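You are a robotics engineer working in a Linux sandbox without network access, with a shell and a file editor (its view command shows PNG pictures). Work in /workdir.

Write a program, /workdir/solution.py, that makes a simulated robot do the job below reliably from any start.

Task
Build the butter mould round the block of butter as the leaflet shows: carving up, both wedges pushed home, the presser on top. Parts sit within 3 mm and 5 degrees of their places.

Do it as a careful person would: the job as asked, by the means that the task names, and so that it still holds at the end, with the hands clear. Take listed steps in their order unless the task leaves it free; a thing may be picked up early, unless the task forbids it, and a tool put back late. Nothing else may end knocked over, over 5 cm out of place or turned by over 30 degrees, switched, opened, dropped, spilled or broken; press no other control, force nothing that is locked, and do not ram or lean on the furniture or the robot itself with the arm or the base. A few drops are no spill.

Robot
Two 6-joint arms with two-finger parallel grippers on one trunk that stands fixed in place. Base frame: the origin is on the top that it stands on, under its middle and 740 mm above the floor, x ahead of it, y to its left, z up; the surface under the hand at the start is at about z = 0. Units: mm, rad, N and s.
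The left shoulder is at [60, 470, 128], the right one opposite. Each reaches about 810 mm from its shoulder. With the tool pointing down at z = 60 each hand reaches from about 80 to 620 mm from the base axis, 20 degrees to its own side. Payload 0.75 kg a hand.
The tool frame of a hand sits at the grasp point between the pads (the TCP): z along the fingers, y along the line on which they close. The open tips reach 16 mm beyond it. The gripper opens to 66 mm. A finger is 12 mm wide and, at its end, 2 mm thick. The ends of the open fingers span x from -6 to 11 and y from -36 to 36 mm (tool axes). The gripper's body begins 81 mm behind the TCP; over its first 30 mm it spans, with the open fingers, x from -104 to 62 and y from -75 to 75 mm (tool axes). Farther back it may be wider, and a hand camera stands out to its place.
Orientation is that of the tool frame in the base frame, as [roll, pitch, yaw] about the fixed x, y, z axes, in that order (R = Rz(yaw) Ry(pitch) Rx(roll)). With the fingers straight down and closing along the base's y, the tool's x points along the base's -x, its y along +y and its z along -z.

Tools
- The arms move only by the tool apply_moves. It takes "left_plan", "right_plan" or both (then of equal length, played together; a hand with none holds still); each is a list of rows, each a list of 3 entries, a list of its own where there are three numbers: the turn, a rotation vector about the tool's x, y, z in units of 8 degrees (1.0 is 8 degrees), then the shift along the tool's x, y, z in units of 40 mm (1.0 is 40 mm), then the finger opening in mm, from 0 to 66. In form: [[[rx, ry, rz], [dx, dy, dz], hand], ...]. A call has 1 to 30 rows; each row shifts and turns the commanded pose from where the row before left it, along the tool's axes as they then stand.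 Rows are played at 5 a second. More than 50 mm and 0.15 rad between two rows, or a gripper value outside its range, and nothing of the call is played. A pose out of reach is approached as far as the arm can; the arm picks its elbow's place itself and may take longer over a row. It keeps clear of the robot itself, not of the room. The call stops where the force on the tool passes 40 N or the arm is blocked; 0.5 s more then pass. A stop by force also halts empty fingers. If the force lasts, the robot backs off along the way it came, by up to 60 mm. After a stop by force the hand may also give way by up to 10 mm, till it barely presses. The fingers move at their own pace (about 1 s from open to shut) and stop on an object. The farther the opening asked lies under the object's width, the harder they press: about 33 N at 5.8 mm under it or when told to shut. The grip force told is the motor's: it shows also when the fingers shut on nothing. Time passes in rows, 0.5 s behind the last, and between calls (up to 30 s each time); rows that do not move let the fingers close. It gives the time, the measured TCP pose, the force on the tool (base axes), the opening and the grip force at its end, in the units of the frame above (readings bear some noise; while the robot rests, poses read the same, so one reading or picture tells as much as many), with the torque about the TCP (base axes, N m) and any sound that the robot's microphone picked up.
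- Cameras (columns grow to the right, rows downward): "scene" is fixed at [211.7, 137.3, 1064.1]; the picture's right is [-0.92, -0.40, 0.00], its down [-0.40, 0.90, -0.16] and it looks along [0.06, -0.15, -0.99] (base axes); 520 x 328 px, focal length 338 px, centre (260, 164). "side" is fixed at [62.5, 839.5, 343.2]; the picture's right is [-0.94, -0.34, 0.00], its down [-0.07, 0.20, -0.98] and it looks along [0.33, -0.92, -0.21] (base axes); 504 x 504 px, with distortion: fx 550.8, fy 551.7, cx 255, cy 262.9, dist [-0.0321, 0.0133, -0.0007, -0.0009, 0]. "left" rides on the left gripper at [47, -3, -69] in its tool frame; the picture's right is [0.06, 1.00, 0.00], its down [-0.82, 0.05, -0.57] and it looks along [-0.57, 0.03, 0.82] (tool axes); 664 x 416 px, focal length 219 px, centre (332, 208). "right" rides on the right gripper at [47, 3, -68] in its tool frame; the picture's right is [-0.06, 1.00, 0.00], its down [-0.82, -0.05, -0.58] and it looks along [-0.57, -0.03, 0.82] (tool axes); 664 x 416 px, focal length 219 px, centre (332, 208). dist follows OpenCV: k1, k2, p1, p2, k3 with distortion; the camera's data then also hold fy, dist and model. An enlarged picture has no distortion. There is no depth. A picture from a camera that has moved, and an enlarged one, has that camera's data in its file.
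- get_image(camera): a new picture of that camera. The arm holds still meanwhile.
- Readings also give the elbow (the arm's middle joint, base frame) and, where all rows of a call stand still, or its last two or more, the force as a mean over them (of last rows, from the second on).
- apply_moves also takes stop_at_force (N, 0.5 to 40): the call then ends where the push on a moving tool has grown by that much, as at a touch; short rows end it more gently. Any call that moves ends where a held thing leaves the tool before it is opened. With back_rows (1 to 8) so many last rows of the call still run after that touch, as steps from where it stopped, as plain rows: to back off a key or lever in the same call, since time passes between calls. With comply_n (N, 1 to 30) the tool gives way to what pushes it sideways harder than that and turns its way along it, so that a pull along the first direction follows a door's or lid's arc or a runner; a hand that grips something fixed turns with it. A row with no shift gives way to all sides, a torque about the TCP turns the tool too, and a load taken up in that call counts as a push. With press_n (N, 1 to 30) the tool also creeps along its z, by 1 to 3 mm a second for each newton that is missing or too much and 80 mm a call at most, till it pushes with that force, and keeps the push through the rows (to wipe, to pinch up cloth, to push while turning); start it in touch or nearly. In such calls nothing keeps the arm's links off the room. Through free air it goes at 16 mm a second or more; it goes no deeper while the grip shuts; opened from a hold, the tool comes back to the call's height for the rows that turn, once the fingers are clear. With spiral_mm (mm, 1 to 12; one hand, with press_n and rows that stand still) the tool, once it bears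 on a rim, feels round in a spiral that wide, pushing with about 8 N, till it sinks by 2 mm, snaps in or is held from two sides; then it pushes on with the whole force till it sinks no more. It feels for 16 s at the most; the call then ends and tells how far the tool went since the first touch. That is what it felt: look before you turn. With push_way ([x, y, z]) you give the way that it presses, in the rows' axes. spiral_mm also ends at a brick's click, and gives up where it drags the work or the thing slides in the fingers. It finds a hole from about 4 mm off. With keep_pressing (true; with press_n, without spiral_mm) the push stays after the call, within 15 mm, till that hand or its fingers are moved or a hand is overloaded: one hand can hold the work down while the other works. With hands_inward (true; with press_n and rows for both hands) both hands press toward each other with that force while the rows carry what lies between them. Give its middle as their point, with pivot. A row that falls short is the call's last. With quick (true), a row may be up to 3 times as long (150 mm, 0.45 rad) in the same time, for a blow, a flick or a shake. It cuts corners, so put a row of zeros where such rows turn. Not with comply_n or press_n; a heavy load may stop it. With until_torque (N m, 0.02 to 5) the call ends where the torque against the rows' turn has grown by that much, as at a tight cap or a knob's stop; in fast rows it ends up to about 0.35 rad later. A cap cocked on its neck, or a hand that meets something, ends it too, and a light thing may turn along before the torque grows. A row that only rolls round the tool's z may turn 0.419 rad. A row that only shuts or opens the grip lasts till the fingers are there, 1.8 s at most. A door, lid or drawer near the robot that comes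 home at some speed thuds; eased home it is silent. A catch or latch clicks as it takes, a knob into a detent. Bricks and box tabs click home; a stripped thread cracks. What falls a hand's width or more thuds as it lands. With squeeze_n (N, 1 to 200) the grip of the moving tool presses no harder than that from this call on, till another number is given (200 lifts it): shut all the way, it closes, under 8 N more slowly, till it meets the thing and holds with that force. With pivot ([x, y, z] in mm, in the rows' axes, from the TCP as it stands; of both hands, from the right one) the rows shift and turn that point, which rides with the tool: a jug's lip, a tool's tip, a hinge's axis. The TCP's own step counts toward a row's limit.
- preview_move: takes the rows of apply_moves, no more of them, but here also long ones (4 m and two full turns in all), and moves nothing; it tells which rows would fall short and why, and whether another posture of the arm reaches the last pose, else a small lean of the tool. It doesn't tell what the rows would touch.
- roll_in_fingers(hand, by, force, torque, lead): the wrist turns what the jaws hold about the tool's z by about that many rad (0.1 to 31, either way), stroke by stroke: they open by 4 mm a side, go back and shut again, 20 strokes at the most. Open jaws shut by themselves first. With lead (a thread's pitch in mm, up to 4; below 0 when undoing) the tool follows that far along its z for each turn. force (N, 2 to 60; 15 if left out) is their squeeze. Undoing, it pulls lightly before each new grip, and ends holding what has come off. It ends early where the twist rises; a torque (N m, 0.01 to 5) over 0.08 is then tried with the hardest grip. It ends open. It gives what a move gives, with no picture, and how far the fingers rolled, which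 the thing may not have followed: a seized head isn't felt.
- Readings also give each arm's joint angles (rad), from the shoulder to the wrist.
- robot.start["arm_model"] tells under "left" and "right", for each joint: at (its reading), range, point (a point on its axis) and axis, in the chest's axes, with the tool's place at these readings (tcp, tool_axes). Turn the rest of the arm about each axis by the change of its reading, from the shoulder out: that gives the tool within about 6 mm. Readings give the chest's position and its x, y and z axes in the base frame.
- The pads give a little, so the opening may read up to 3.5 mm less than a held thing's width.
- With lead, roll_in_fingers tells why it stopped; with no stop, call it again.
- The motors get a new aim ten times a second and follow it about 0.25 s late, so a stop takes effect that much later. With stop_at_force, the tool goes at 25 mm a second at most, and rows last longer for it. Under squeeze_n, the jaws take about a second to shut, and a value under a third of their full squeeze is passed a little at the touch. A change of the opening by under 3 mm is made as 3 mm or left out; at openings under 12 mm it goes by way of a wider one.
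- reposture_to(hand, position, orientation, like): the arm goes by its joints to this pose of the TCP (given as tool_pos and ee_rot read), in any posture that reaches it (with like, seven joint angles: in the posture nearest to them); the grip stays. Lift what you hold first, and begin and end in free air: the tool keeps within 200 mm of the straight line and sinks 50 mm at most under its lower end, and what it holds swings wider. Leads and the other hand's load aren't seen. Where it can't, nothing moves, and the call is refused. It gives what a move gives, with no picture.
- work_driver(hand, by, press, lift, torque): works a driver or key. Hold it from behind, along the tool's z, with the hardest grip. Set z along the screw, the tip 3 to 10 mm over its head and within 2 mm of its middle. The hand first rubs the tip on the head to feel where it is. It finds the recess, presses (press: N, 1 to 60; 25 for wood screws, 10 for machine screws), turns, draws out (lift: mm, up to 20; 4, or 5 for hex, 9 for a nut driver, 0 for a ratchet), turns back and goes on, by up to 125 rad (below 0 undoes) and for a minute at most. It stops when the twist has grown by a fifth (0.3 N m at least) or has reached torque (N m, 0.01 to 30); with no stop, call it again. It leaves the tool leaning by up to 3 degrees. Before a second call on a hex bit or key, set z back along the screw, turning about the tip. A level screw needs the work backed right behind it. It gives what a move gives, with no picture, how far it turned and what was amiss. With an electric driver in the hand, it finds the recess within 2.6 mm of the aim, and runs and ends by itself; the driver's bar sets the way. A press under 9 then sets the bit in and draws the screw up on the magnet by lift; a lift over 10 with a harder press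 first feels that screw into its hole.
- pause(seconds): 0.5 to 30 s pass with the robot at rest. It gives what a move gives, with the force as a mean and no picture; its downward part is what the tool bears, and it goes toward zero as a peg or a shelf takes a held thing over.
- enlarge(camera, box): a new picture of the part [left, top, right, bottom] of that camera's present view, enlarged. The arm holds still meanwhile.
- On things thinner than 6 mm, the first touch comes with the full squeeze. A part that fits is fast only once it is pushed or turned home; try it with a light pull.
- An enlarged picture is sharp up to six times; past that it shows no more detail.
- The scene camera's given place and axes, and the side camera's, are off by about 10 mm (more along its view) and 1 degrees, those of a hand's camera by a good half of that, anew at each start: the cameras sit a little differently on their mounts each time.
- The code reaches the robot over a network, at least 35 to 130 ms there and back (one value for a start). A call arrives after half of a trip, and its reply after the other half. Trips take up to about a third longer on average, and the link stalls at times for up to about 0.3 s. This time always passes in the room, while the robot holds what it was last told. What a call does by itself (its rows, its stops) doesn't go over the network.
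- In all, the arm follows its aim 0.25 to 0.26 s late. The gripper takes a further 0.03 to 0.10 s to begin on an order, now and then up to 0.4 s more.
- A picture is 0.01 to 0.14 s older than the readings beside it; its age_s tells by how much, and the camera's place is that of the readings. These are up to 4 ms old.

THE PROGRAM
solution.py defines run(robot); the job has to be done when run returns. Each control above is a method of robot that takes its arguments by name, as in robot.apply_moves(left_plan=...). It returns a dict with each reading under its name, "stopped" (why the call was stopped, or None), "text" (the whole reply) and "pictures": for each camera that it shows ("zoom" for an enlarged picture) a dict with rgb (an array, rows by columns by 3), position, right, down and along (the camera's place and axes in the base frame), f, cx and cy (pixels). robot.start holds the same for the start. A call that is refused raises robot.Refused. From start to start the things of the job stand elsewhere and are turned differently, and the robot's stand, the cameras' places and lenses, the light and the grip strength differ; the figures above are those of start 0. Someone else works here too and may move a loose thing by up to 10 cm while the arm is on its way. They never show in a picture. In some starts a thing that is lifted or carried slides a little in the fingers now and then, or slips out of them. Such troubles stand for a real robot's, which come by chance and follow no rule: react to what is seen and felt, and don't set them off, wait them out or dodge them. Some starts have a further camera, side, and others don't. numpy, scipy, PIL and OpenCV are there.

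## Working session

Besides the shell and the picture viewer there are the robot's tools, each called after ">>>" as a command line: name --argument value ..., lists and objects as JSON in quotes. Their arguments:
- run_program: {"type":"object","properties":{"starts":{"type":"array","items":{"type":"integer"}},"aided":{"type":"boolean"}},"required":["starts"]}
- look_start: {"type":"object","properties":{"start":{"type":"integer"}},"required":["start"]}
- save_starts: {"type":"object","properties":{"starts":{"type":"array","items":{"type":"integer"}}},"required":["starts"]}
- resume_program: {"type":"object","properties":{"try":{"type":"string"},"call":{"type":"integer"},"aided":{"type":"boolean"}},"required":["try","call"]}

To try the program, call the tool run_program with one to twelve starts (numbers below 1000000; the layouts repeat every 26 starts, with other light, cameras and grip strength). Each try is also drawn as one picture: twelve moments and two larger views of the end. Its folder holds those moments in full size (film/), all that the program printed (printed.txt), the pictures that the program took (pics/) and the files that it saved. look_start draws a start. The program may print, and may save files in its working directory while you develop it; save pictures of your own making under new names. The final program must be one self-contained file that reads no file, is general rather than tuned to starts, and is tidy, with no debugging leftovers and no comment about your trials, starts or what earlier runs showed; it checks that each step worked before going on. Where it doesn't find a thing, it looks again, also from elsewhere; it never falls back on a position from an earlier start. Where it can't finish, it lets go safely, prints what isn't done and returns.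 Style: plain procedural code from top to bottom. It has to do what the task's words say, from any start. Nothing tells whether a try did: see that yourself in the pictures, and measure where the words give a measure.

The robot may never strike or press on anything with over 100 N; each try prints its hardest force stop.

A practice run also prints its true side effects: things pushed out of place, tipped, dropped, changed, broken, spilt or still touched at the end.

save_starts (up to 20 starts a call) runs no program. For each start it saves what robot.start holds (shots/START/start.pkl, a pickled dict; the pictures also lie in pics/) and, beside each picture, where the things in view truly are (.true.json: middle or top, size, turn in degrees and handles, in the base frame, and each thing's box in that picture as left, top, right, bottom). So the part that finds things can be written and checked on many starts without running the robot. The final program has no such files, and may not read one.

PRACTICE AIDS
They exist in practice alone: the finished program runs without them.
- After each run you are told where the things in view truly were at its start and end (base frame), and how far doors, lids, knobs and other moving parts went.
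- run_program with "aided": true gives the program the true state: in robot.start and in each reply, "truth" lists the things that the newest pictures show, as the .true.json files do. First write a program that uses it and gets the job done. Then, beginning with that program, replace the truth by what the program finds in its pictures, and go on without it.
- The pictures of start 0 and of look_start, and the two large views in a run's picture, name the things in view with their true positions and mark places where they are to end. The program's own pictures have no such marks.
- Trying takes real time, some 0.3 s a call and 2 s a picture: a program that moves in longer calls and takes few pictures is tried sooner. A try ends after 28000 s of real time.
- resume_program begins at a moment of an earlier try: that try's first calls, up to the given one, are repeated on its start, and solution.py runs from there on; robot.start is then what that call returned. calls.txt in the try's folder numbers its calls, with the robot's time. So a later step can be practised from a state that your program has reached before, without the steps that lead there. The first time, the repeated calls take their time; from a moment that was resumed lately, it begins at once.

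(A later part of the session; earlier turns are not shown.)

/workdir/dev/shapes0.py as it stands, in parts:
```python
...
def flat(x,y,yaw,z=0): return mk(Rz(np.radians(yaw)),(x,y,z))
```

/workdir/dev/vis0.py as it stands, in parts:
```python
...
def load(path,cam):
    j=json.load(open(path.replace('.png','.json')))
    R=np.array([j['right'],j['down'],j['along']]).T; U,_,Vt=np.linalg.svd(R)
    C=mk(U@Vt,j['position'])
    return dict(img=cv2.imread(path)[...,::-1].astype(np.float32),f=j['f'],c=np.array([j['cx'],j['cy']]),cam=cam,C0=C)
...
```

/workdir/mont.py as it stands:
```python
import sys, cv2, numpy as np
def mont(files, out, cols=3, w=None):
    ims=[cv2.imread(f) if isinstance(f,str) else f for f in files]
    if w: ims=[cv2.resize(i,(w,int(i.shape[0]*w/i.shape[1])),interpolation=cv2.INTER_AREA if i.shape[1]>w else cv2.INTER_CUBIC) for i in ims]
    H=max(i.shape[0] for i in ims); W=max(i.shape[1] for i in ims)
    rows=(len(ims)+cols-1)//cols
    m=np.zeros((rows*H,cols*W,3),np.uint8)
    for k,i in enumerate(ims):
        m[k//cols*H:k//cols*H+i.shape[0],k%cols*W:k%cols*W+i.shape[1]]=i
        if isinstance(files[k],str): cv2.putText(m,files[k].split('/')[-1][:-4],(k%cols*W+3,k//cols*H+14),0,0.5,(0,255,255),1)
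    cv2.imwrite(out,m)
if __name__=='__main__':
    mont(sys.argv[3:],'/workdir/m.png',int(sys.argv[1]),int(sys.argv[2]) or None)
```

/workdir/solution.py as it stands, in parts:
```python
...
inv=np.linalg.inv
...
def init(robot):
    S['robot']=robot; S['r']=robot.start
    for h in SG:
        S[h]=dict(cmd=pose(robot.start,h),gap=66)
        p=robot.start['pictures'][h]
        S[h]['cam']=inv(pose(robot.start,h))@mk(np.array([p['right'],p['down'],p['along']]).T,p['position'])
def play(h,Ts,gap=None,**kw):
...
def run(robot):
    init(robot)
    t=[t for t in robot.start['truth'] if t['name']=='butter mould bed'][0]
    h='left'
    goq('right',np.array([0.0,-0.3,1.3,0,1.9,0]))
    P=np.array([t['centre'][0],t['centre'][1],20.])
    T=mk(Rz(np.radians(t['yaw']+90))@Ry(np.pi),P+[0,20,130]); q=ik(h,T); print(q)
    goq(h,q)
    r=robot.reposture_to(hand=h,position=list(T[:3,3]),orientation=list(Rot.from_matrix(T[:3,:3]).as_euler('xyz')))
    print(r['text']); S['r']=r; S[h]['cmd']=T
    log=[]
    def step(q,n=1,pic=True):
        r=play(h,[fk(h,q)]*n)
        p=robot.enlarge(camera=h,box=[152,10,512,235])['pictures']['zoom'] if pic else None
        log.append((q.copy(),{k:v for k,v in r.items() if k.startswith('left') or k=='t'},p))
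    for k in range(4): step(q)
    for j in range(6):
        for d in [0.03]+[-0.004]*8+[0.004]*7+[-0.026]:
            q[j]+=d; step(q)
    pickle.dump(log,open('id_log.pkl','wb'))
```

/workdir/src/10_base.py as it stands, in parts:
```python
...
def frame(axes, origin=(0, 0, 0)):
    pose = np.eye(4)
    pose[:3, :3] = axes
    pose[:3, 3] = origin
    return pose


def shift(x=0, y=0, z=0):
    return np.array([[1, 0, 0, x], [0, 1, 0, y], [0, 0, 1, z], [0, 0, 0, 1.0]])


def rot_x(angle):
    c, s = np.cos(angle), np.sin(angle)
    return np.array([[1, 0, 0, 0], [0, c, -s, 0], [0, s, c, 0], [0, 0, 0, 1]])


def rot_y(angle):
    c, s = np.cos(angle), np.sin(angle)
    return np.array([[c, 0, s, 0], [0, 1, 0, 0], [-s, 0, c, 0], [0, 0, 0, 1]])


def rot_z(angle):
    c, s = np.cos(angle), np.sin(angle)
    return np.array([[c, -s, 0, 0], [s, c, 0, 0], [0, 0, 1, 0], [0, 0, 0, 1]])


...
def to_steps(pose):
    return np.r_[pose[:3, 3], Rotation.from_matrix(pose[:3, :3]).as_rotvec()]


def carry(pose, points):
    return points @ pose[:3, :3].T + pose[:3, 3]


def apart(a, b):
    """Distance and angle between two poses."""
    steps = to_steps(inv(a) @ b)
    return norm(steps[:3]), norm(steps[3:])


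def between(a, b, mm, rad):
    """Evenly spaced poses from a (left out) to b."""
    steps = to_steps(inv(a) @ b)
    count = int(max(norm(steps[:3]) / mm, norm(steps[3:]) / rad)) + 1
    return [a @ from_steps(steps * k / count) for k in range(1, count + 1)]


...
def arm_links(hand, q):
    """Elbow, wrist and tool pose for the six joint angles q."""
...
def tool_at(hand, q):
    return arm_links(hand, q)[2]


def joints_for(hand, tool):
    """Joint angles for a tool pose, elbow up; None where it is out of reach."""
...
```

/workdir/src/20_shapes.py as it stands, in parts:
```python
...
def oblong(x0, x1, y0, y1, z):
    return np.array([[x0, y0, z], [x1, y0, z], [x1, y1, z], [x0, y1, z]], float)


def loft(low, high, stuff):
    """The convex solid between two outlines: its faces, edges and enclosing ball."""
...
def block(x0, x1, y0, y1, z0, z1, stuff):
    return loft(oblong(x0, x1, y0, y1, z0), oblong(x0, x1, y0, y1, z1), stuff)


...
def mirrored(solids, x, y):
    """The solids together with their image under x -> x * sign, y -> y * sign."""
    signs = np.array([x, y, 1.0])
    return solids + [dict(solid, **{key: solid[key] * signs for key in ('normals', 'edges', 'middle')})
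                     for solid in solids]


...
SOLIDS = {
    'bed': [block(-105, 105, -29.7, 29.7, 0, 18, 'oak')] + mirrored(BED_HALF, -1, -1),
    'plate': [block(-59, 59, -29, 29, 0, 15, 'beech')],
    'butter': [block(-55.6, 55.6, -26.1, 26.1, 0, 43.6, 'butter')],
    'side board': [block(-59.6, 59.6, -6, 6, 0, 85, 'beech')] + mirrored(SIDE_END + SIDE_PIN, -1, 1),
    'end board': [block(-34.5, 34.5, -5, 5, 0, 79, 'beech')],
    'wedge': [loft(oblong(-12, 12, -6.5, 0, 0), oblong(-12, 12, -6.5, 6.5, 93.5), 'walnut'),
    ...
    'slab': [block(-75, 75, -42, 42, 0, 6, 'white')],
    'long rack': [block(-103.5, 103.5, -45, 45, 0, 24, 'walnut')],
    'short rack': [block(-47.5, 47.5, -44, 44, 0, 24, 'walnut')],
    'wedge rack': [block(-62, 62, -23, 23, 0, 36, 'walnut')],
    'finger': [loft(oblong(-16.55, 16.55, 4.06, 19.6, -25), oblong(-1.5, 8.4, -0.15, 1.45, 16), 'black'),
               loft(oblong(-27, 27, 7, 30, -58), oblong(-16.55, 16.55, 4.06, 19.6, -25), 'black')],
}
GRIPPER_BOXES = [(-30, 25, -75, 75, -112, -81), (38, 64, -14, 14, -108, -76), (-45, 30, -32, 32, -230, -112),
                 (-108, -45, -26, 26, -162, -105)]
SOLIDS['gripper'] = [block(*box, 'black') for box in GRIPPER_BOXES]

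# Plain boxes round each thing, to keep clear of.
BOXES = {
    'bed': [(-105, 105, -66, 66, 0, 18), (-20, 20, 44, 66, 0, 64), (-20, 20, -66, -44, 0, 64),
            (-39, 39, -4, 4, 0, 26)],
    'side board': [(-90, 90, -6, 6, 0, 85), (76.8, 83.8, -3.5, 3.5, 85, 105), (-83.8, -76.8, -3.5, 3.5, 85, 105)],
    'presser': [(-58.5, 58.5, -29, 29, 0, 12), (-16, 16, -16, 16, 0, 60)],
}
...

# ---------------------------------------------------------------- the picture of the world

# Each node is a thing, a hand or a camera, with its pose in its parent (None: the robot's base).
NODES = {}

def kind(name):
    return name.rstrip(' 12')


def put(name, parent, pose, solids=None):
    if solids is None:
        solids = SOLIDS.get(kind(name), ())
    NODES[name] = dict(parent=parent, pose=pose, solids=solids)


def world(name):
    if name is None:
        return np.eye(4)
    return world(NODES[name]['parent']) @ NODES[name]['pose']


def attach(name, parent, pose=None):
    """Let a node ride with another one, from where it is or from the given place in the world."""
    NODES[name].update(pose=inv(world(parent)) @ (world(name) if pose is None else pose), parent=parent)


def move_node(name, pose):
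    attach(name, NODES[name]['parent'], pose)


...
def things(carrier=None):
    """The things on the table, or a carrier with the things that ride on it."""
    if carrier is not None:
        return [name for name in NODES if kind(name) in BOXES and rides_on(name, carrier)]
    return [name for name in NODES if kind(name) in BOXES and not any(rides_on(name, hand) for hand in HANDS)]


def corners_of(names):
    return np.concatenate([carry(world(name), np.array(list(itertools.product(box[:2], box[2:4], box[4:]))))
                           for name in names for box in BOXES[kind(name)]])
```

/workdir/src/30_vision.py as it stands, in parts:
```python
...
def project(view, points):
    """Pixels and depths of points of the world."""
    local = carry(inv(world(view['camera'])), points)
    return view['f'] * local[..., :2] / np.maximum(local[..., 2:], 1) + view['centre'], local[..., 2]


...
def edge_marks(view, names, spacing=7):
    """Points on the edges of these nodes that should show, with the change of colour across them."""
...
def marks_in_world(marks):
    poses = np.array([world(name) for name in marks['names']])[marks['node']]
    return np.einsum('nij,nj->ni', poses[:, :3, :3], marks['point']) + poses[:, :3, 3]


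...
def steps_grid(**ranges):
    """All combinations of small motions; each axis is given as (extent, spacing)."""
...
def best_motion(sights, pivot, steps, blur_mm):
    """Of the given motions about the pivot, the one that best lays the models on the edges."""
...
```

```bash
cd /workdir && python3 - <<'E'
import re
p='src/20_shapes.py'; s=open(p).read()
s=s.replace("""    'finger': [loft(oblong(-16.55, 16.55, 4.06, 19.6, -25), oblong(-1.5, 8.4, -0.15, 1.45, 16), 'black'),
               loft(oblong(-27, 27, 7, 30, -58), oblong(-16.55, 16.55, 4.06, 19.6, -25), 'black')],
}
GRIPPER_BOXES = [(-30, 25, -75, 75, -112, -81), (38, 64, -14, 14, -108, -76), (-45, 30, -32, 32, -230, -112),
                 (-108, -45, -26, 26, -162, -105)]
SOLIDS['gripper'] = [block(*box, 'black') for box in GRIPPER_BOXES]
""","""}
""")
s=s.replace("""

# ---------------------------------------------------------------- the picture of the world
""","""
# A hand, in the tool's axes. A finger is a row of outlines, measured from its own jaw.
FINGER_OUTLINES = [oblong(-1.5, 8.4, -0.15, 1.45, 16), oblong(-16.55, 16.55, 4.06, 19.6, -25),
                   oblong(-27, 27, 7, 30, -58), oblong(-22, 22, 7, 30, -81)]
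FINGER = [loft(FINGER_OUTLINES[1], FINGER_OUTLINES[0], 'black'),
          dict(loft(FINGER_OUTLINES[2], FINGER_OUTLINES[1], 'black'), edges=np.zeros((0, 2, 3)))]
GRIPPER_BOXES = [(-30, 25, -75, 75, -112, -81), (38, 64, -14, 14, -108, -76), (-45, 30, -32, 32, -230, -112),
                 (-108, -45, -26, 26, -162, -105)]
GRIPPER = [block(*box, 'black') for box in GRIPPER_BOXES]


# ---------------------------------------------------------------- the picture of the world
""")
open(p,'w').write(s)
E
cat > src/40_motion.py <<'E'


# ---------------------------------------------------------------- moving an arm

# q: the joints as read. aim: where the last order would leave them in free air. side: the way
# each joint last moved. bias: how the true tool pose is turned and shifted from the one read.
ARM = {hand: dict(side=np.zeros(6), opening=66, bias=np.eye(4), load=None) for hand in HANDS}
LINK = {}
PLAY = np.array([4, 10, 5.5, 3.5, 4.5, 5]) / 1000


class Trouble(Exception):
    """A step did not work."""


def true_pose(hand, read):
    bias = ARM[hand]['bias']
    return frame(bias[:3, :3] @ read[:3, :3], read[:3, 3] + bias[:3, 3])


def read_pose(hand, tool):
    bias = ARM[hand]['bias']
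    return frame(bias[:3, :3].T @ tool[:3, :3], tool[:3, 3] - bias[:3, 3])


def learn_bias(hand):
    tool, read = world(hand), ARM[hand]['read']
    ARM[hand]['bias'] = frame(tool[:3, :3] @ read[:3, :3].T, tool[:3, 3] - read[:3, 3])


def reach(hand, tool):
    """Joint readings at which the hand truly has this pose, or None."""
    return joints_for(hand, read_pose(hand, tool))


def note(reply):
    """Take over the readings of a reply."""
    for hand in HANDS:
        if hand + '_tool_pos' in reply:
            arm = ARM[hand]
            arm['q'] = np.delete(reply[hand + '_joint angles'], 2)
            arm['read'] = frame(Rotation.from_euler('xyz', reply[hand + '_ee_rot']).as_matrix(),
                                reply[hand + '_tool_pos'])
            arm['gap'], arm['force'] = reply[hand + '_finger_gap'], np.array(reply[hand + '_wrist_force'])
            put(hand, None, true_pose(hand, arm['read']), GRIPPER)
            put(hand + ' finger 1', hand, shift(y=arm['gap'] / 2), FINGER)
            put(hand + ' finger 2', hand, shift(y=-arm['gap'] / 2), mirrored(FINGER, 1, -1)[len(FINGER):])


def order_for(hand, q, side):
    """The pose to command so that the joints come to rest at q, allowing for sag and friction."""
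    forearm = 0.0095 * np.sin(q[1] + q[2])
    sag = np.array([0, 0.025 * np.sin(q[1] + 0.2) + 0.6 * forearm, forearm, 0, 0, 0])
    return tool_at(hand, q - sag + side * PLAY)


def drive(hand, path, pace=1.0, **options):
    """Take the arm through a list of joint angles. Returns why it was stopped, or None."""
    arm = ARM[hand]
    orders = [order_for(hand, arm['aim'], arm['side'])]
    for q in path:
        moves = abs(q - arm['aim']) > 0.001
        arm['side'] = np.where(moves, np.sign(q - arm['aim']), arm['side'])
        arm['aim'] = np.where(moves, q, arm['aim'])
        orders += between(orders[-1], order_for(hand, arm['aim'], arm['side']), 48 * pace, 0.145 * pace)
    rows = []
    for before, after in zip(orders, orders[1:] + orders[-1:]):
        steps = to_steps(inv(before) @ after)
        rows.append([(steps[3:] / np.radians(8)).tolist(), (steps[:3] / 40).tolist(), arm['opening']])
    for some in np.array_split(np.arange(len(rows)), len(rows) // 30 + 1):
        reply = LINK['robot'].apply_moves(**{hand + '_plan': [rows[k] for k in some]}, **options)
        note(reply)
        if reply['stopped']:
            arm.update(aim=arm['q'], side=np.zeros(6))
            return reply['stopped']
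    return None


def straight(hand, start, goal, mm=8):
    """Joint angles along the straight way between two tool poses, or None if it leaves the reach."""
    path = [reach(hand, tool) for tool in between(start, goal, mm, mm / 200)]
    if any(q is None for q in path) or abs(np.diff(path + path[-1:], axis=0)).max() > 0.5:
        return None
    return path


def aimed(hand):
    """The true pose that the hand is heading for."""
    return true_pose(hand, tool_at(hand, ARM[hand]['aim']))


def push_to(hand, goal, mm=8, **options):
    """Aim the hand at a pose along a straight line, even if something holds it back."""
    path = straight(hand, aimed(hand), goal, mm)
    if path is None:
        raise Trouble(f'the {hand} hand cannot reach that far')
    return drive(hand, path, **options)


def go_to(hand, goal, mm=12, within=0.8):
    """Bring the hand to a pose through free air, in a straight line, and correct what it falls short."""
    for _ in range(4):
        ARM[hand]['aim'] = ARM[hand]['q']
        if push_to(hand, goal, mm):
            raise Trouble(f'the {hand} hand met something')
        distance, angle = apart(world(hand), goal)
        if distance < within and angle < within / 100:
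            return


def set_fingers(hand, opening, **options):
    ARM[hand]['opening'] = float(opening)
    drive(hand, [], **options)


# ---------------------------------------------------------------- keeping clear

def box_points(box, spacing):
    """Points over the surface of a box."""
    axes = [np.linspace(low, high, int((high - low) / spacing) + 2) for low, high in np.reshape(box, (3, 2))]
    points = np.stack(np.meshgrid(*axes), -1).reshape(-1, 3)
    return points[np.any((points == points.min(0)) | (points == points.max(0)), 1)]


def finger_points():
    rings = np.concatenate([np.linspace(low, high, count, endpoint=False) for low, high, count
                            in zip(FINGER_OUTLINES, FINGER_OUTLINES[1:], (7, 3, 2))])
    return np.r_[rings, (rings + np.roll(rings, 1, 1)) / 2].reshape(-1, 3)


FINGER_POINTS = finger_points()
BODY_POINTS = np.concatenate([box_points(box, 35) for box in GRIPPER_BOXES])
FIXED_BOXES = [(-50, 50, -50, 50, 0, 40), (-25, 25, -25, 25, 0, 1100)] + [
    (-40, 125, y - 65, y + 65, 0, 170) for y in (-470, 470)]


def hand_points(opening):
    finger = FINGER_POINTS + (0, opening / 2, 0)
    return np.r_[finger, finger * (1, -1, 1), BODY_POINTS]


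def thing_points(name, pose):
    return carry(pose, np.concatenate([box_points(box, 15) for box in BOXES[kind(name)]]))


def hand_boxes(tool, opening):
    boxes = list(GRIPPER_BOXES)
    for points in np.split(FINGER_POINTS[:len(FINGER_POINTS) // 2], 4):
        low, high = points.min(0) + (0, opening / 2, -6), points.max(0) + (2, opening / 2 + 2, 0)
        boxes += [(low[0], high[0], y0, y1, low[2], high[2]) for y0, y1 in ((low[1], high[1]), (-high[1], -low[1]))]
    return [(tool, box) for box in boxes]


def arm_boxes(hand, q):
    elbow, wrist, _ = arm_links(hand, q)
    boxes = []
    for start, end in ((SHOULDER[hand], elbow), (elbow, wrist)):
        way = end - start
        pose = shift(*start) @ rot_z(np.arctan2(way[1], way[0])) @ rot_y(np.arctan2(norm(way[:2]), way[2]))
        boxes.append((pose, (-45, 45, -50, 50, -30, norm(way) + 35)))
    return boxes


def thing_boxes(names):
    return [(world(name), box) for name in names for box in BOXES[kind(name)]]


def surroundings(hand, leave_out=(), other_arm=True):
    """All that this hand has to keep clear of, as (pose, box)."""
    boxes = [(np.eye(4), box) for box in FIXED_BOXES]
    names = things()
    if other_arm:
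        other = OTHER[hand]
        boxes += arm_boxes(other, ARM[other]['q']) + hand_boxes(world(other), ARM[other]['gap'])
        names += things(other)
    return boxes + thing_boxes(name for name in names if name not in leave_out)


def distance_to(boxes, points):
    """For each row of points, the least distance to the boxes."""
    least = np.full(len(points), 1e3)
    middle = points.mean(1)
    radius = norm(points - middle[:, None], axis=2).max()
    for pose, box in boxes:
        low, high = np.array(box[::2]), np.array(box[1::2])
        centre, half = carry(pose, (low + high) / 2), (high - low) / 2
        near = norm(np.maximum(abs((middle - centre) @ pose[:3, :3]) - half, 0), axis=1) < radius + 60
        if near.any():
            out = abs((points[near] - centre) @ pose[:3, :3]) - half
            distance = np.sqrt(np.sum(np.maximum(out, 0) ** 2, 2)) + np.minimum(out.max(2), 0)
            least[near] = np.minimum(least[near], distance.min(1))
    return least


def clearance(hand, path, points, boxes, table=True):
    """For each posture, the room left round the arm and round these points of its tool."""
    links = [arm_links(hand, q) for q in path]
    outline = np.array([carry(true_pose(hand, tool), points) for _, _, tool in links])
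    limbs = np.array([np.linspace(elbow, wrist, 7) for elbow, wrist, _ in links])
    room = np.minimum(distance_to(boxes, outline), distance_to(boxes, limbs) - 45)
    return np.minimum(room, outline[..., 2].min(1)) if table else room


def joint_line(start, goal, step=0.03):
    count = int(np.max(abs(goal - start) * (1, 1, 0.8, 0.5, 0.6, 0.3)) / step) + 1
    return list(np.linspace(start, goal, count + 1)[1:])


def find_route(hand, goal):
    """Postures that lead from here to the goal with room to spare, or None."""
    arm = ARM[hand]
    points = hand_points(arm['gap'])[::2]
    if arm['load']:
        points = np.r_[points, thing_points(arm['load'], NODES[arm['load']]['pose'])]
    boxes, start = surroundings(hand), arm['q']
    ends = np.array([start, goal])
    room_at_ends = np.minimum(clearance(hand, ends, points, boxes), 25) - 2

    def is_free(a, b):
        """The wanted room is 25 mm, less only near the two ends."""
        line = np.array(joint_line(a, b))
        wanted = np.minimum((room_at_ends + 60 * norm(line[:, None] - ends, axis=2)).min(1), 25)
        return all(np.all(clearance(hand, line[k::4], points, boxes) > wanted[k::4])
                   for k in range(min(4, len(line))))

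    trees = [[[start]], [[goal]]]
    for attempt in range(400):
        grown, other = trees[attempt % 2], trees[1 - attempt % 2]
        way = grown[0]
        if attempt:
            target = start + (goal - start) * RANDOM.random()
            target += RANDOM.normal((0, -0.3, 0, 0, 0, 0), (0.3, 0.35, 0.35, 0.15, 0.35, 0.4))
            target = np.clip(target, JOINT_LOW, JOINT_HIGH)
            way = min(grown, key=lambda branch: norm(branch[-1] - target))
            step = way[-1] + (target - way[-1]) * min(1, RANDOM.uniform(0.1, 0.7) / norm(target - way[-1]))
            if not is_free(way[-1], step):
                continue
            way = way + [step]
            grown.append(way)
        rest = min(other, key=lambda branch: norm(branch[-1] - way[-1]))
        if is_free(way[-1], rest[-1]):
            stops = (way + rest[::-1])[::-1 if attempt % 2 else 1]
            route = [stops.pop(0)]
            while stops:
                far = next((k for k in range(len(stops) - 1, 0, -1) if is_free(route[-1], stops[k])), 0)
                route.append(stops[far])
                stops = stops[far + 1:]
            return route
    return None


def travel(hand, goal):
    """Take the arm to a posture, round whatever is in the way."""
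    route = find_route(hand, goal)
    if route is None:
        raise Trouble(f'no clear way for the {hand} hand')
    path = []
    for start, end in zip(route, route[1:]):
        count = len(joint_line(start, end, 0.04 if ARM[hand]['load'] else 0.055)) + 2
        share = np.arange(1, count + 1) / count
        path += list(start + np.outer(share - 0.1 * np.sin(2 * np.pi * share), end - start))
    ARM[hand]['aim'] = ARM[hand]['q']
    if drive(hand, path):
        raise Trouble(f'the {hand} hand met something')
    ARM[hand]['aim'] = ARM[hand]['q']
E
cat > src/50_look.py <<'E'


# ---------------------------------------------------------------- looking

HAND_LEEWAY = (5, 5, 5, 0.03, 0.03, 0.03)


def on_table(mm, rad):
    """The leeway of a thing that stays flat."""
    return mm, mm, 0.05, 0.001, 0.001, rad


def camera_pose(picture):
    u, _, v = np.linalg.svd(np.transpose([picture['right'], picture['down'], picture['along']]))
    return frame(u @ v, picture['position'])


def view_of(camera, picture):
    return dict(camera=camera + ' camera', rgb=np.asarray(picture['rgb'], np.float32), f=picture['f'],
                centre=np.array([picture['cx'], picture['cy']]))


def take(camera, points=None, margin=0):
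    """A new picture, enlarged to hold the given points with a margin in mm round them."""
    robot = LINK['robot']
    whole = view_of(camera, robot.start['pictures'][camera])
    if points is None:
        picture = robot.get_image(camera=camera)['pictures'][camera]
    else:
        size = np.array(whole['rgb'].shape[1::-1])
        pixels, depth = project(whole, points)
        border = margin * whole['f'] / np.maximum(depth, 30)[:, None] + 3
        low, high = np.clip((pixels - border).min(0), 0, size), np.clip((pixels + border).max(0), 0, size)
        half = size * np.clip(max((high - low) / size), 1 / 6, 1) / 2
        middle = np.clip((low + high) / 2, half, size - half)
        box = np.r_[middle - half, middle + half].round().astype(int).tolist()
        picture = robot.enlarge(camera=camera, box=box)['pictures']['zoom']
    if camera in HANDS:
        ARM[camera]['read'] = camera_pose(picture) @ inv(ARM[camera]['mount'])
        NODES[camera]['pose'] = true_pose(camera, ARM[camera]['read'])
    return view_of(camera, picture)


def wake(robot):
    """Read the start, and find out from the fingers how each hand's camera sits."""
    LINK['robot'] = robot
    note(robot.start)
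    put('scene camera', None, camera_pose(robot.start['pictures']['scene']))
    for hand in HANDS:
        arm, camera = ARM[hand], hand + ' camera'
        arm['aim'] = arm['q']
        arm['mount'] = inv(arm['read']) @ camera_pose(robot.start['pictures'][hand])
        put(camera, hand, arm['mount'])
        tips = carry(world(hand), np.array([[0, y, z] for y in (-45, 45) for z in (16, -20)]))
        sights = [(take(hand, tips, 15), [hand + ' finger 1', hand + ' finger 2'])]
        motion = best_motion(sights, world(hand), steps_grid(x=(14, 1.4), y=(14, 1.4), z=(14, 2)), 1.1)
        move_node(camera, inv(motion) @ world(camera))
        fit(sights, {camera: (5, 5, 5, 0.006, 0.006, 0.006)}, (8, 5, 3, 2, 1.5, 1), {camera: arm['mount']})


def lock_on(hand, view, names, doubt):
    """Shift the hand's supposed pose so that the things roughly match its picture."""
    points = corners_of(names)
    middle, eye = points.mean(0), world(hand + ' camera')
    way = (middle - eye[:3, 3]) / norm(middle - eye[:3, 3])
    side = np.cross(eye[:3, 1], way)
    pivot = frame(np.c_[side / norm(side), np.cross(way, side) / norm(side), way], middle)
    for extent in (doubt, doubt / 4):
        steps = steps_grid(x=(extent, extent / 7), y=(extent, extent / 7), z=(extent / 2, extent / 2),
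                           rz=(extent / 300, extent / 900))
        move_node(hand, inv(best_motion([(view, names)], pivot, steps, extent / 10 + 0.3)) @ world(hand))
E
cat > build.sh <<'E'
#!/bin/bash
# usage: build.sh [extra files appended]
cd /workdir; cat src/*.py "$@" > solution.py; python3 -m py_compile solution.py && wc -l solution.py
E
chmod +x build.sh
cat > dev/dbg.py <<'E'


# ---- development only
import pickle as _pickle
np.set_printoptions(precision=2, suppress=True, linewidth=200)
_N=[0]
def dump(sights, tag, k=1.5):
    ims=[]
    for view,names in sights:
        m=view.get('marks') or edge_marks(view,names)
        im=cv2.resize(np.clip(view['rgb'][...,::-1]*1.2,0,255).astype(np.uint8),None,fx=k,fy=k,interpolation=cv2.INTER_CUBIC)
        if len(m['node']):
            for i,p in enumerate(project(view,marks_in_world(m))[0]):
                good='good' not in m or m['good'][i]
                cv2.circle(im,(int((p[0]*k-0.5)*16),int((p[1]*k-0.5)*16)),18,(0,255,0) if good else (0,0,255),-1,cv2.LINE_AA,4)
        ims.append(im)
    H=max(i.shape[0] for i in ims)
    cv2.imwrite(f'd{_N[0]:03d}_{tag.replace(" ","_")}.jpg',np.hstack([np.pad(i,((0,H-i.shape[0]),(0,0),(0,0))) for i in ims])); _N[0]+=1
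def fmt(T):
    s=to_steps(T); return '[%.1f %.1f %.1f | %.2f %.2f %.2f]'%(*s[:3],*np.degrees(s[3:]))
TRUE={'butter mould bed':'bed','carved wheat plate':'plate','block of cold butter':'butter','grooved side board':'side board','end board':'end board','wedge':'wedge','tie bar':'tie bar','presser':'presser','wedge block':'wedge rack','short drying block':'short rack','long drying block':'long rack','butter slab':'slab'}
def from_truth(truth):
    cnt={}
    for t in truth:
        k=TRUE.get(t['name'])
        if not k: continue
        cnt[k]=cnt.get(k,0)+1
        name=k+' %d'%cnt[k] if k in('side board','end board','wedge','tie bar') else k
        put(name,None,shift(t['centre'][0],t['centre'][1],t['foot_top_z'][0])@rot_z(np.radians(t['yaw']+90*(k in('end board','tie bar')))))
E
cat > dev/exp1.py <<'E'


def see(hand,names,doubt,tag,free=None):
    view=take(hand,corners_of(names),doubt+5); exp={hand:world(hand)}
    if doubt>5: lock_on(hand,view,names,doubt)
    s=[(view,names)]
    sup=fit(s,{hand:HAND_LEEWAY}|(free or {}),expected=exp); learn_bias(hand); dump(s,tag)
    print(tag,{k:round(v,2) for k,v in sup.items()},'bias',fmt(ARM[hand]['bias']))
def run(robot):
    wake(robot); from_truth(robot.start['truth'])
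    for h in HANDS: print(h,fmt(inv(ARM[h]['mount'])@NODES[h+' camera']['pose']))
    print(things())
    park=np.array([0,-0.3,1.3,0,1.9,0])
    for h in HANDS: travel(h,park)
    for name,rack,hand,depth,width in [('side board 1','long rack','left',70,12),('end board 1','short rack','right',64,10),('wedge 1','wedge rack','right',80,13),('tie bar 2',None,'right',4,16),('plate',None,'left',4,58),('presser',None,'right',43,32)]:
        home=world(name); names=[name]+([rack] if rack else [])
        c=[]
        for flip in (rot_x(np.pi),rot_y(np.pi)):
            g=shift(z=depth)@flip@shift(x=-3.5,z=-16); q=reach(hand,shift(z=70)@home@g)
            if q is not None: c.append((abs(q[5]),q,g))
        _,q,g=min(c,key=lambda x:x[0])
        set_fingers(hand,min(66,width+24))
        travel(hand,q); see(hand,names,25,'hover '+name)
        go_to(hand,shift(z=30)@home@g); see(hand,names,4,'near '+name)
        go_to(hand,home@g); see(hand,names,4,'at '+name); print(' off',fmt(inv(home@g)@world(hand)))
        set_fingers(hand,0); print(' gap',ARM[hand]['gap'],'off',fmt(inv(home@g)@world(hand)),ARM[hand]['force'])
        attach(name,hand); ARM[hand]['load']=name
        go_to(hand,shift(z=50)@world(hand),5); print(' gap',ARM[hand]['gap'],ARM[hand]['force'])
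        o=OTHER[hand]; sg=SENSE[hand]
        P=np.array([330,-sg*130,250.])
        c=[reach(hand,shift(*P)@rot_z(a)@g) for a in (0,np.pi)]; travel(hand,min([q for q in c if q is not None],key=lambda q:abs(q[5])))
        for k,(eye,) in enumerate([((330,sg*20,200),),((200,-sg*80,225),)]):
            w=P+(0,0,20)-eye; w/=norm(w); r=np.cross(w,(0,0,1)); r/=norm(r)
            best=None
            for roll in (0,np.pi,np.pi/2,-np.pi/2):
              for up in (0,0.3,-0.3):
                T=frame(np.c_[r,np.cross(w,r),w],eye)@rot_z(roll)@rot_x(up)@inv(NODES[o+' camera']['pose']); q=reach(o,T)
                if q is not None and clearance(o,[q],hand_points(66),surroundings(o))[0]>20 and (best is None or abs(q[3])<abs(best[3])): best=q
            if best is None: print('no view',k); continue
            set_fingers(o,66); travel(o,best); v=take(o,corners_of([name]),25); dump([(v,[name])],'under '+name)
            _pickle.dump((v,NODES),open(f'under_{name}_{k}.pkl'.replace(' ','_'),'wb'))
        travel(o,park)
        travel(hand,reach(hand,shift(z=50)@home@g))
        fix=[rack] if rack else []
        if rack: see(hand,fix,15,'back '+name)
        go_to(hand,shift(z=20 if name[0]!='w' else 32)@home@g) if rack else None
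        print(' push',push_to(hand,shift(z=-1)@home@g,3),fmt(inv(home@g)@world(hand)),ARM[hand]['force'])
        set_fingers(hand,min(66,width+24)); attach(name,None,home); ARM[hand]['load']=None
        push_to(hand,shift(z=70)@home@g); travel(hand,park)
E
./build.sh dev/dbg.py dev/exp1.py
```

```text
878 solution.py
```

>>> run_program --starts '[10]' --aided true

```text
start 10: the program crashed; ended at 33 s after 22 calls; force stops 0; side effects: mould side1 is still touched; picture: runs/008_start10/film.png
truly, at the start (base frame, mm): butter mould bed middle [269.0, 44.0, 32.0], turned -7.0 degrees; carved wheat plate middle [263.0, 202.0, 8.0], turned -21.0 degrees; block of cold butter middle [237.0, 425.0, 28.0], turned -87.0 degrees; grooved side board middle [427.0, 263.0, 61.0], turned -83.0 degrees; grooved side board middle [478.0, 269.0, 61.0], turned -83.0 degrees; end board middle [441.0, -111.0, 48.0], turned -23.0 degrees; end board middle [489.0, -131.0, 48.0], turned -23.0 degrees; wedge middle [341.0, -217.0, 57.0], turned -93.0 degrees; tie bar middle [103.0, -186.0, 8.0], turned -67.0 degrees; wedge middle [338.0, -279.0, 57.0], turned -93.0 degrees; tie bar middle [191.0, -335.0, 8.0], turned -92.0 degrees; presser middle [231.0, -86.0, 30.0], turned 9.0 degrees; long drying block middle [452.0, 266.0, 12.0], turned -83.0 degrees; wedge block middle [339.0, -248.0, 18.0], turned -93.0 degrees; short drying block middle [465.0, -121.0, 12.0], turned -113.0 degrees; butter slab middle [271.0, 417.0, 3.0], turned -68.0 degrees
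truly, at the end (base frame, mm): butter mould bed middle [269.0, 44.0, 32.0], turned -7.0 degrees; carved wheat plate middle [263.0, 202.0, 8.0], turned -21.0 degrees; block of cold butter middle [237.0, 425.0, 28.0], turned -87.0 degrees; grooved side board middle [429.0, 263.0, 111.0], turned -84.0 degrees; grooved side board middle [478.0, 269.0, 61.0], turned -83.0 degrees; end board middle [441.0, -111.0, 48.0], turned -23.0 degrees; end board middle [489.0, -131.0, 48.0], turned -23.0 degrees; wedge middle [341.0, -217.0, 57.0], turned -93.0 degrees; tie bar middle [103.0, -186.0, 8.0], turned -67.0 degrees; wedge middle [338.0, -279.0, 57.0], turned -93.0 degrees; tie bar middle [191.0, -335.0, 8.0], turned -92.0 degrees; presser middle [231.0, -86.0, 30.0], turned 9.0 degrees; long drying block middle [453.0, 266.0, 12.0], turned -83.0 degrees; butter slab middle [271.0, 417.0, 3.0], turned -68.0 degrees; leaflet middle [644.0, 39.0, 133.0], turned -88.0 degrees; short drying block middle [465.0, -121.0, 12.0], turned -113.0 degrees
left [0.1 -1.9 2.9 | -0.07 0.04 -0.68]
right [3.9 -3.4 -5.3 | 0.10 -0.28 0.35]
['bed', 'plate', 'butter', 'side board 1', 'side board 2', 'end board 1', 'end board 2', 'wedge 1', 'tie bar 1', 'wedge 2', 'tie bar 2', 'presser', 'long rack', 'wedge rack', 'short rack', 'slab']
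hover side board 1 {'side board 1': np.float64(0.96), 'long rack': np.float64(0.92)} bias [0.1 -4.5 -1.4 | -3.16 0.58 -1.55]
near side board 1 {'side board 1': np.float64(0.96), 'long rack': np.float64(0.92)} bias [-0.3 -4.1 -1.2 | -3.20 0.76 -1.36]
at side board 1 {'side board 1': np.float64(0.96), 'long rack': np.float64(0.92)} bias [-1.0 -3.3 -0.1 | -3.25 0.62 -1.17]
 off [-0.9 0.4 -2.1 | -0.57 -0.46 0.33]
 gap 11.5 off [-0.2 1.2 -2.1 | -0.68 -0.23 0.51] [ 3.1 -2.9  0.5]
 gap 11.5 [-1.1  1.1  0. ]
Traceback (most recent call last):
  File "solution.py", line 860, in run
    c=[reach(hand,shift(*P)@rot_z(a)@g) for a in (0,np.pi)]; travel(hand,min([q for q in c if q is not None],key=lambda q:abs(q[5])))
                                                                         ~~~^^^^^^^^^^^^^^^^^^^^^^^^^^^^^^^^^^^^^^^^^^^^^^^^^^^^^^^^
ValueError: min() iterable argument is empty
```

```bash
cd /workdir && python3 - <<'E'
p='dev/exp1.py'; s=open(p).read()
s=s.replace("P=np.array([330,-sg*130,250.])","P=np.array([300,-sg*130,255.-depth])")
s=s.replace("[((330,sg*20,200),),((200,-sg*80,225),)]","[((300,sg*10,P[2]-25),),((215,-sg*40,P[2]-25),)]")
s=s.replace("round(v,2)","round(float(v),2)")
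open(p,'w').write(s)
E
./build.sh dev/dbg.py dev/exp1.py
```

```text
878 solution.py
```

>>> run_program --starts '[10]' --aided true

```text
start 10: the program crashed; ended at 357 s after 188 calls; force stops 0; side effects: mould presser is still touched; picture: runs/009_start10/film.png
truly, at the start (base frame, mm): butter mould bed middle [269.0, 44.0, 32.0], turned -7.0 degrees; carved wheat plate middle [263.0, 202.0, 8.0], turned -21.0 degrees; block of cold butter middle [237.0, 425.0, 28.0], turned -87.0 degrees; grooved side board middle [427.0, 263.0, 61.0], turned -83.0 degrees; grooved side board middle [478.0, 269.0, 61.0], turned -83.0 degrees; end board middle [441.0, -111.0, 48.0], turned -23.0 degrees; end board middle [489.0, -131.0, 48.0], turned -23.0 degrees; wedge middle [341.0, -217.0, 57.0], turned -93.0 degrees; tie bar middle [103.0, -186.0, 8.0], turned -67.0 degrees; wedge middle [338.0, -279.0, 57.0], turned -93.0 degrees; tie bar middle [191.0, -335.0, 8.0], turned -92.0 degrees; presser middle [231.0, -86.0, 30.0], turned 9.0 degrees; long drying block middle [452.0, 266.0, 12.0], turned -83.0 degrees; wedge block middle [339.0, -248.0, 18.0], turned -93.0 degrees; short drying block middle [465.0, -121.0, 12.0], turned -113.0 degrees; butter slab middle [271.0, 417.0, 3.0], turned -68.0 degrees
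truly, at the end (base frame, mm): butter mould bed middle [269.0, 44.0, 32.0], turned -7.0 degrees; carved wheat plate middle [261.0, 202.0, 8.0], turned -21.0 degrees; block of cold butter middle [237.0, 425.0, 28.0], turned -87.0 degrees; grooved side board middle [427.0, 260.0, 61.0], turned -82.0 degrees; grooved side board middle [478.0, 268.0, 61.0], turned -82.0 degrees; end board middle [441.0, -110.0, 48.0], turned -23.0 degrees; end board middle [489.0, -131.0, 48.0], turned -23.0 degrees; wedge middle [341.0, -217.0, 57.0], turned -93.0 degrees; tie bar middle [103.0, -186.0, 8.0], turned -67.0 degrees; wedge middle [337.0, -280.0, 57.0], turned -93.0 degrees; tie bar middle [188.0, -337.0, 8.0], turned -92.0 degrees; presser middle [302.0, -136.0, 245.0], turned -1.0 degrees; wedge block middle [339.0, -249.0, 18.0], turned -93.0 degrees; short drying block middle [465.0, -121.0, 12.0], turned -113.0 degrees; leaflet middle [644.0, 39.0, 133.0], turned -88.0 degrees
, 'short rack': 0.91} bias [-1.7 6.9 0.5 | 1.56 -2.07 -2.14]
 off [-0.3 0.3 1.0 | 0.10 -0.51 0.08]
 gap 9.0 off [0.2 -0.0 1.0 | -0.19 -0.10 0.03] [ 0.7  0.7 -0.1]
 gap 9.0 [5.8 5.8 0.2]
back end board 1 {'short rack': 0.92} bias [-1.8 6.5 0.5 | 1.67 -2.07 -2.17]
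 push None [0.2 0.9 -1.6 | -0.01 -0.55 0.39] [-1.2 -0.5  1.3]
hover wedge 1 {'wedge 1': 0.6, 'wedge rack': 0.95} bias [-0.4 6.4 -1.3 | 1.71 -1.56 -1.47]
near wedge 1 {'wedge 1': 0.61, 'wedge rack': 0.96} bias [-0.8 7.6 -1.2 | 1.30 -1.54 -1.42]
at wedge 1 {'wedge 1': 0.7, 'wedge rack': 0.96} bias [-1.0 7.8 -0.8 | 1.12 -1.52 -1.39]
 off [1.1 0.3 -1.0 | 0.13 0.03 0.22]
 gap 12.1 off [0.2 0.1 -0.6 | -0.11 0.07 0.20] [-0.5  0.1  3.4]
 gap 12.1 [-2.4 -2.8 -1.3]
back wedge 1 {'wedge rack': 0.96} bias [0.3 9.0 -1.3 | 1.38 -1.82 -1.80]
 push None [-0.9 -1.2 -2.1 | 0.53 -0.18 0.09] [ 0.2 -0.6  1.9]
hover tie bar 2 {'tie bar 2': 0.92} bias [-2.7 6.2 -0.2 | 1.05 -2.74 -1.63]
near tie bar 2 {'tie bar 2': 0.96} bias [-1.9 5.8 0.4 | 0.99 -2.40 -1.64]
at tie bar 2 {'tie bar 2': 0.94} bias [-1.6 6.1 0.6 | 0.82 -1.75 -1.60]
 off [0.5 0.2 -3.1 | -0.12 0.54 -0.02]
 gap 14.9 off [0.3 0.1 -2.7 | -0.36 0.39 -0.04] [1.  1.9 0.4]
 gap 14.9 [ 0.1  0.1 -1.9]
 push None [2.1 -1.8 0.4 | 0.16 0.16 -0.21] [-2.4 -4.5 17.3]
hover plate {'plate': 0.97} bias [-4.0 -4.5 1.1 | -3.03 0.87 -0.55]
near plate {'plate': 0.97} bias [-3.8 -4.3 0.9 | -2.91 0.80 -0.30]
at plate {'plate': 0.97} bias [-3.5 -4.3 1.2 | -2.78 0.62 -0.09]
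 off [-0.7 -0.9 -0.1 | 0.19 -0.47 -0.36]
 gap 57.4 off [-1.1 -1.0 0.2 | 0.09 -0.52 -0.21] [-1.   2.6  2. ]
 gap 57.4 [0.3 0.1 0.7]
no view 0
no view 1
 push None [0.5 0.1 -0.1 | -0.08 0.12 -0.29] [-1.3  0.3  9.4]
hover presser {'presser': 0.82} bias [-4.1 7.6 0.9 | 2.11 -1.05 -1.36]
near presser {'presser': 0.69} bias [-4.4 7.9 1.0 | 2.09 -1.14 -1.29]
at presser {'presser': 0.79} bias [-4.8 8.3 1.1 | 2.12 -1.10 -1.22]
 off [0.8 1.4 -0.7 | 0.10 -0.40 0.01]
 gap 31.0 off [-0.2 3.4 -0.2 | -0.50 -0.58 0.04] [-0.8 -2.3 -0.4]
 gap 31.0 [-0.8 -3.4  0. ]
Traceback (most recent call last):
  File "solution.py", line 871, in run
    travel(o,park)
    ~~~~~~^^^^^^^^
  File "solution.py", line 720, in travel
    raise Trouble(f'no clear way for the {hand} hand')
<run_path>.Trouble: no clear way for the left hand
```

```bash
cd /workdir; head -20 runs/009_start10/printed.txt; ls runs/009_start10/*.jpg | xargs -n1 basename | tr '\n' ' '; python3 mont.py 3 660 runs/009_start10/d*under*.jpg
```

```text
left [0.1 -1.9 2.9 | -0.07 0.04 -0.68]
right [3.9 -3.4 -5.3 | 0.10 -0.28 0.35]
['bed', 'plate', 'butter', 'side board 1', 'side board 2', 'end board 1', 'end board 2', 'wedge 1', 'tie bar 1', 'wedge 2', 'tie bar 2', 'presser', 'long rack', 'wedge rack', 'short rack', 'slab']
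hover side board 1 {'side board 1': 0.96, 'long rack': 0.92} bias [0.4 -4.5 -1.4 | -3.16 0.55 -1.53]
near side board 1 {'side board 1': 0.96, 'long rack': 0.92} bias [-0.0 -4.9 -1.8 | -3.24 0.90 -1.35]
at side board 1 {'side board 1': 0.96, 'long rack': 0.92} bias [-0.6 -4.2 -0.4 | -3.12 0.68 -1.16]
 off [2.7 -1.4 -2.8 | -0.14 0.43 -0.35]
 gap 11.5 off [1.6 -0.8 -3.6 | -0.10 0.20 0.16] [ 1.7 -0.9 -0.4]
 gap 11.5 [-0.5  0.9  0.3]
no view 1
back side board 1 {'long rack': 0.9} bias [-0.4 -3.8 -0.8 | -2.98 0.63 -1.52]
 push None [-0.3 -0.4 -3.3 | -0.49 -0.05 -0.17] [0.1 0.3 5.7]
hover end board 1 {'end board 1': 0.93, 'short rack': 0.93} bias [-1.9 6.6 0.4 | 1.75 -1.98 -2.19]
near end board 1 {'end board 1': 0.7, 'short rack': 0.92} bias [-1.8 6.9 0.5 | 1.53 -2.10 -2.15]
at end board 1 {'end board 1': 0.73, 'short rack': 0.91} bias [-1.7 6.9 0.5 | 1.56 -2.07 -2.14]
 off [-0.3 0.3 1.0 | 0.10 -0.51 0.08]
 gap 9.0 off [0.2 -0.0 1.0 | -0.19 -0.10 0.03] [ 0.7  0.7 -0.1]
 gap 9.0 [5.8 5.8 0.2]
back end board 1 {'short rack': 0.92} bias [-1.8 6.5 0.5 | 1.67 -2.07 -2.17]
 push None [0.2 0.9 -1.6 | -0.01 -0.55 0.39] [-1.2 -0.5  1.3]
d000_hover_side_board_1.jpg d001_near_side_board_1.jpg d002_at_side_board_1.jpg d003_under_side_board_1.jpg d004_back_side_board_1.jpg d005_hover_end_board_1.jpg d006_near_end_board_1.jpg d007_at_end_board_1.jpg d008_under_end_board_1.jpg d009_under_end_board_1.jpg d010_back_end_board_1.jpg d011_hover_wedge_1.jpg d012_near_wedge_1.jpg d013_at_wedge_1.jpg d014_under_wedge_1.jpg d015_under_wedge_1.jpg d016_back_wedge_1.jpg d017_hover_tie_bar_2.jpg d018_near_tie_bar_2.jpg d019_at_tie_bar_2.jpg d020_under_tie_bar_2.jpg d021_under_tie_bar_2.jpg d022_hover_plate.jpg d023_near_plate.jpg d024_at_plate.jpg d025_hover_presser.jpg d026_near_presser.jpg d027_at_presser.jpg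 d028_under_presser.jpg d029_under_presser.jpg 
```

View /workdir/m.png

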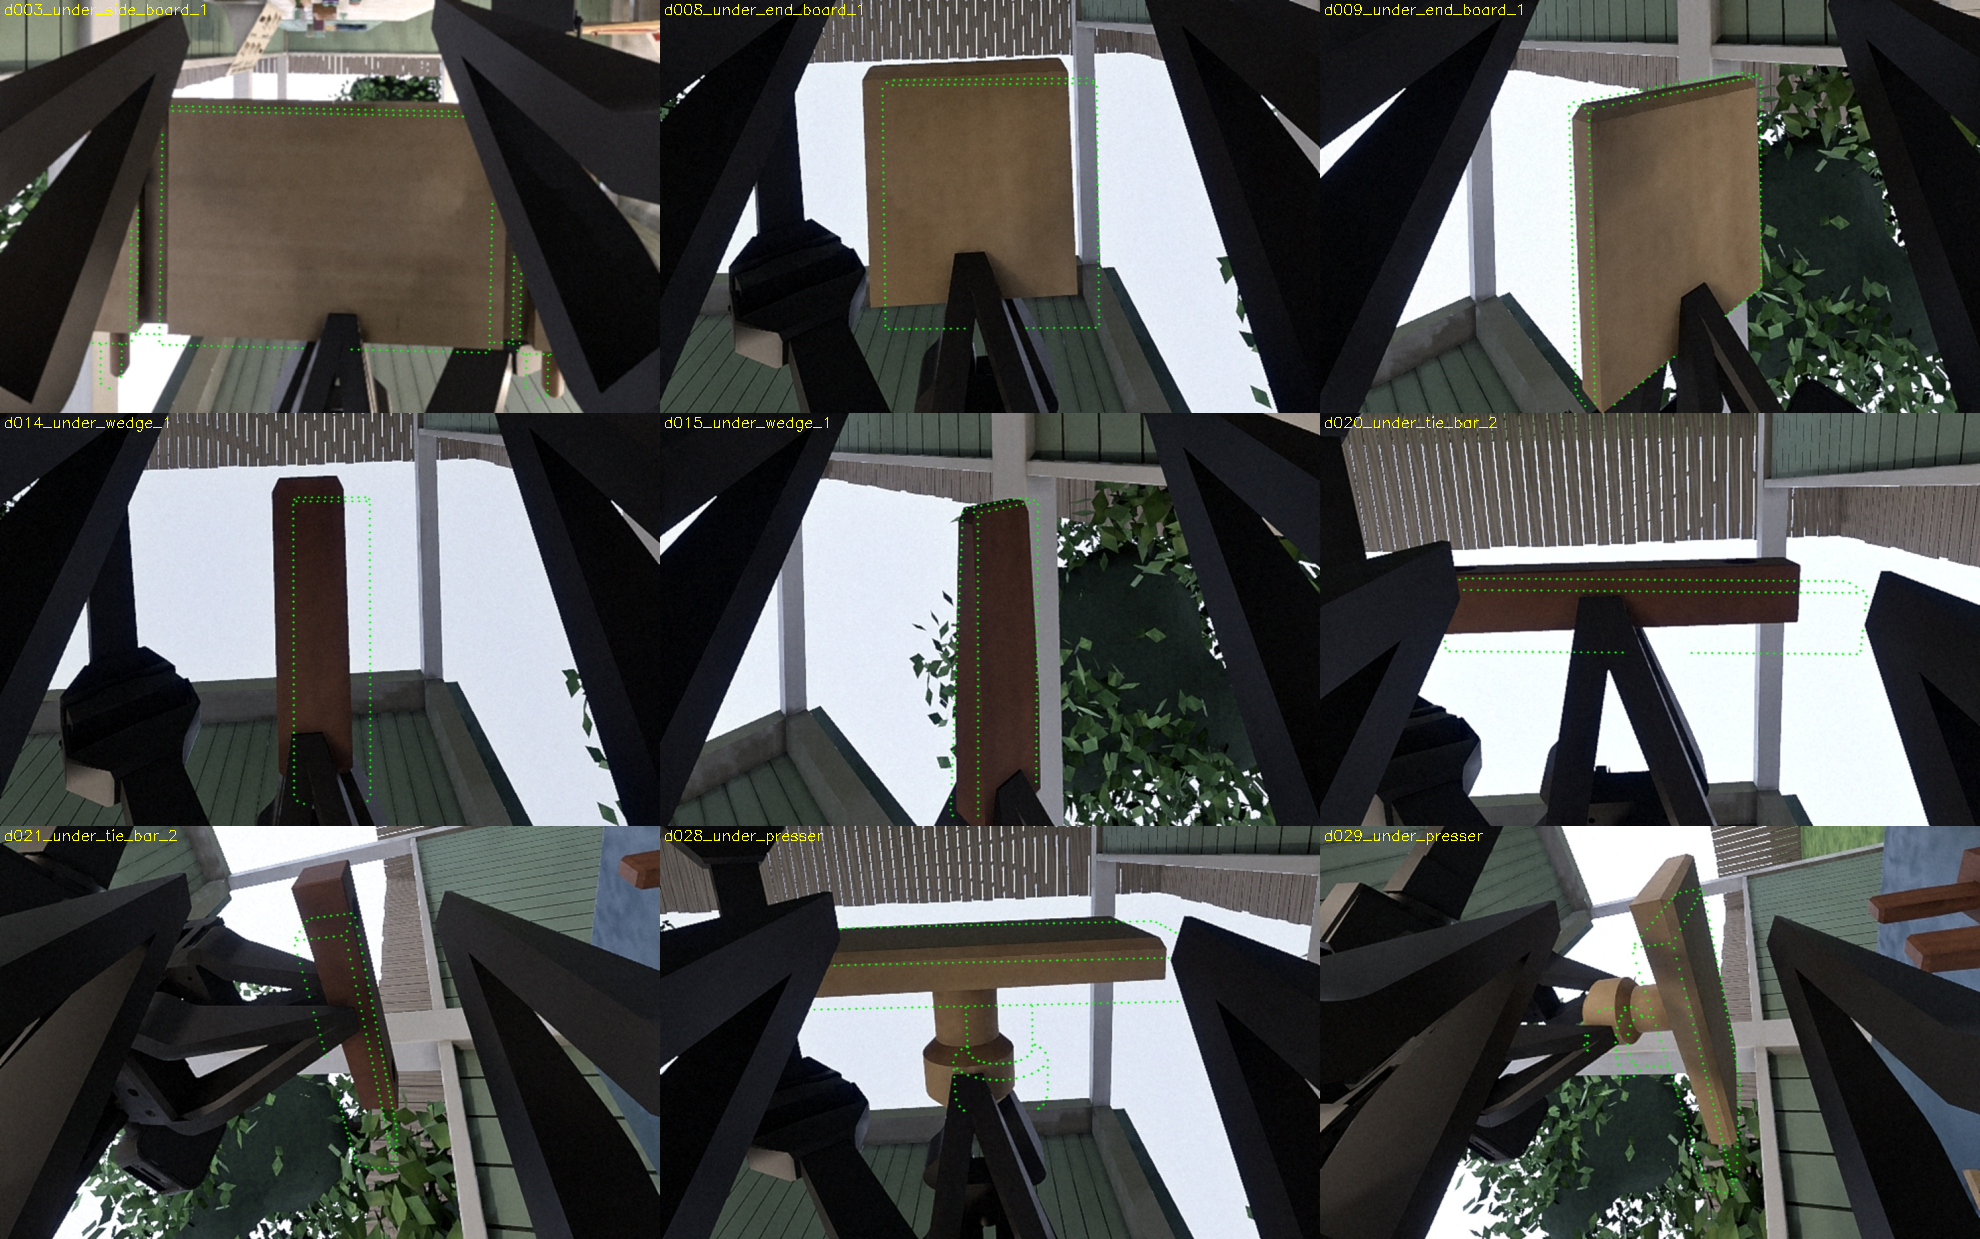

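```bash
cd /workdir; cat > dev/t1.py <<'E'
import pickle,cv2,numpy as np
R='/workdir/runs/009_start10/'
def crop(f,x0,y0,x1,y1,g=1.6):
    v,_=pickle.load(open(R+f,'rb')); im=v['rgb'][y0:y1,x0:x1,::-1]
    im=255*np.clip(im/255,0,1)**0.6
    return cv2.resize(im.astype(np.uint8),(640,int(640*(y1-y0)/(x1-x0))),interpolation=cv2.INTER_CUBIC)[::-1,::-1]
a=[crop('under_side_board_1_0.pkl',130,70,290,170),crop('under_end_board_1_0.pkl',180,40,340,140),crop('under_end_board_1_1.pkl',230,60,390,160)]
b=[crop('under_wedge_1_0.pkl',240,40,400,140),crop('under_wedge_1_1.pkl',250,70,410,170),crop('under_tie_bar_2_0.pkl',350,120,510,220)]
cv2.imwrite('/workdir/m.png',np.vstack([np.hstack(a),np.hstack(b)]))
E
python3 dev/t1.py; cp m.png m1.png; python3 mont.py 3 660 runs/009_start10/d0{00,02,06,07,11,13,19,24,27}*.jpg
```

```text
(no output)
```

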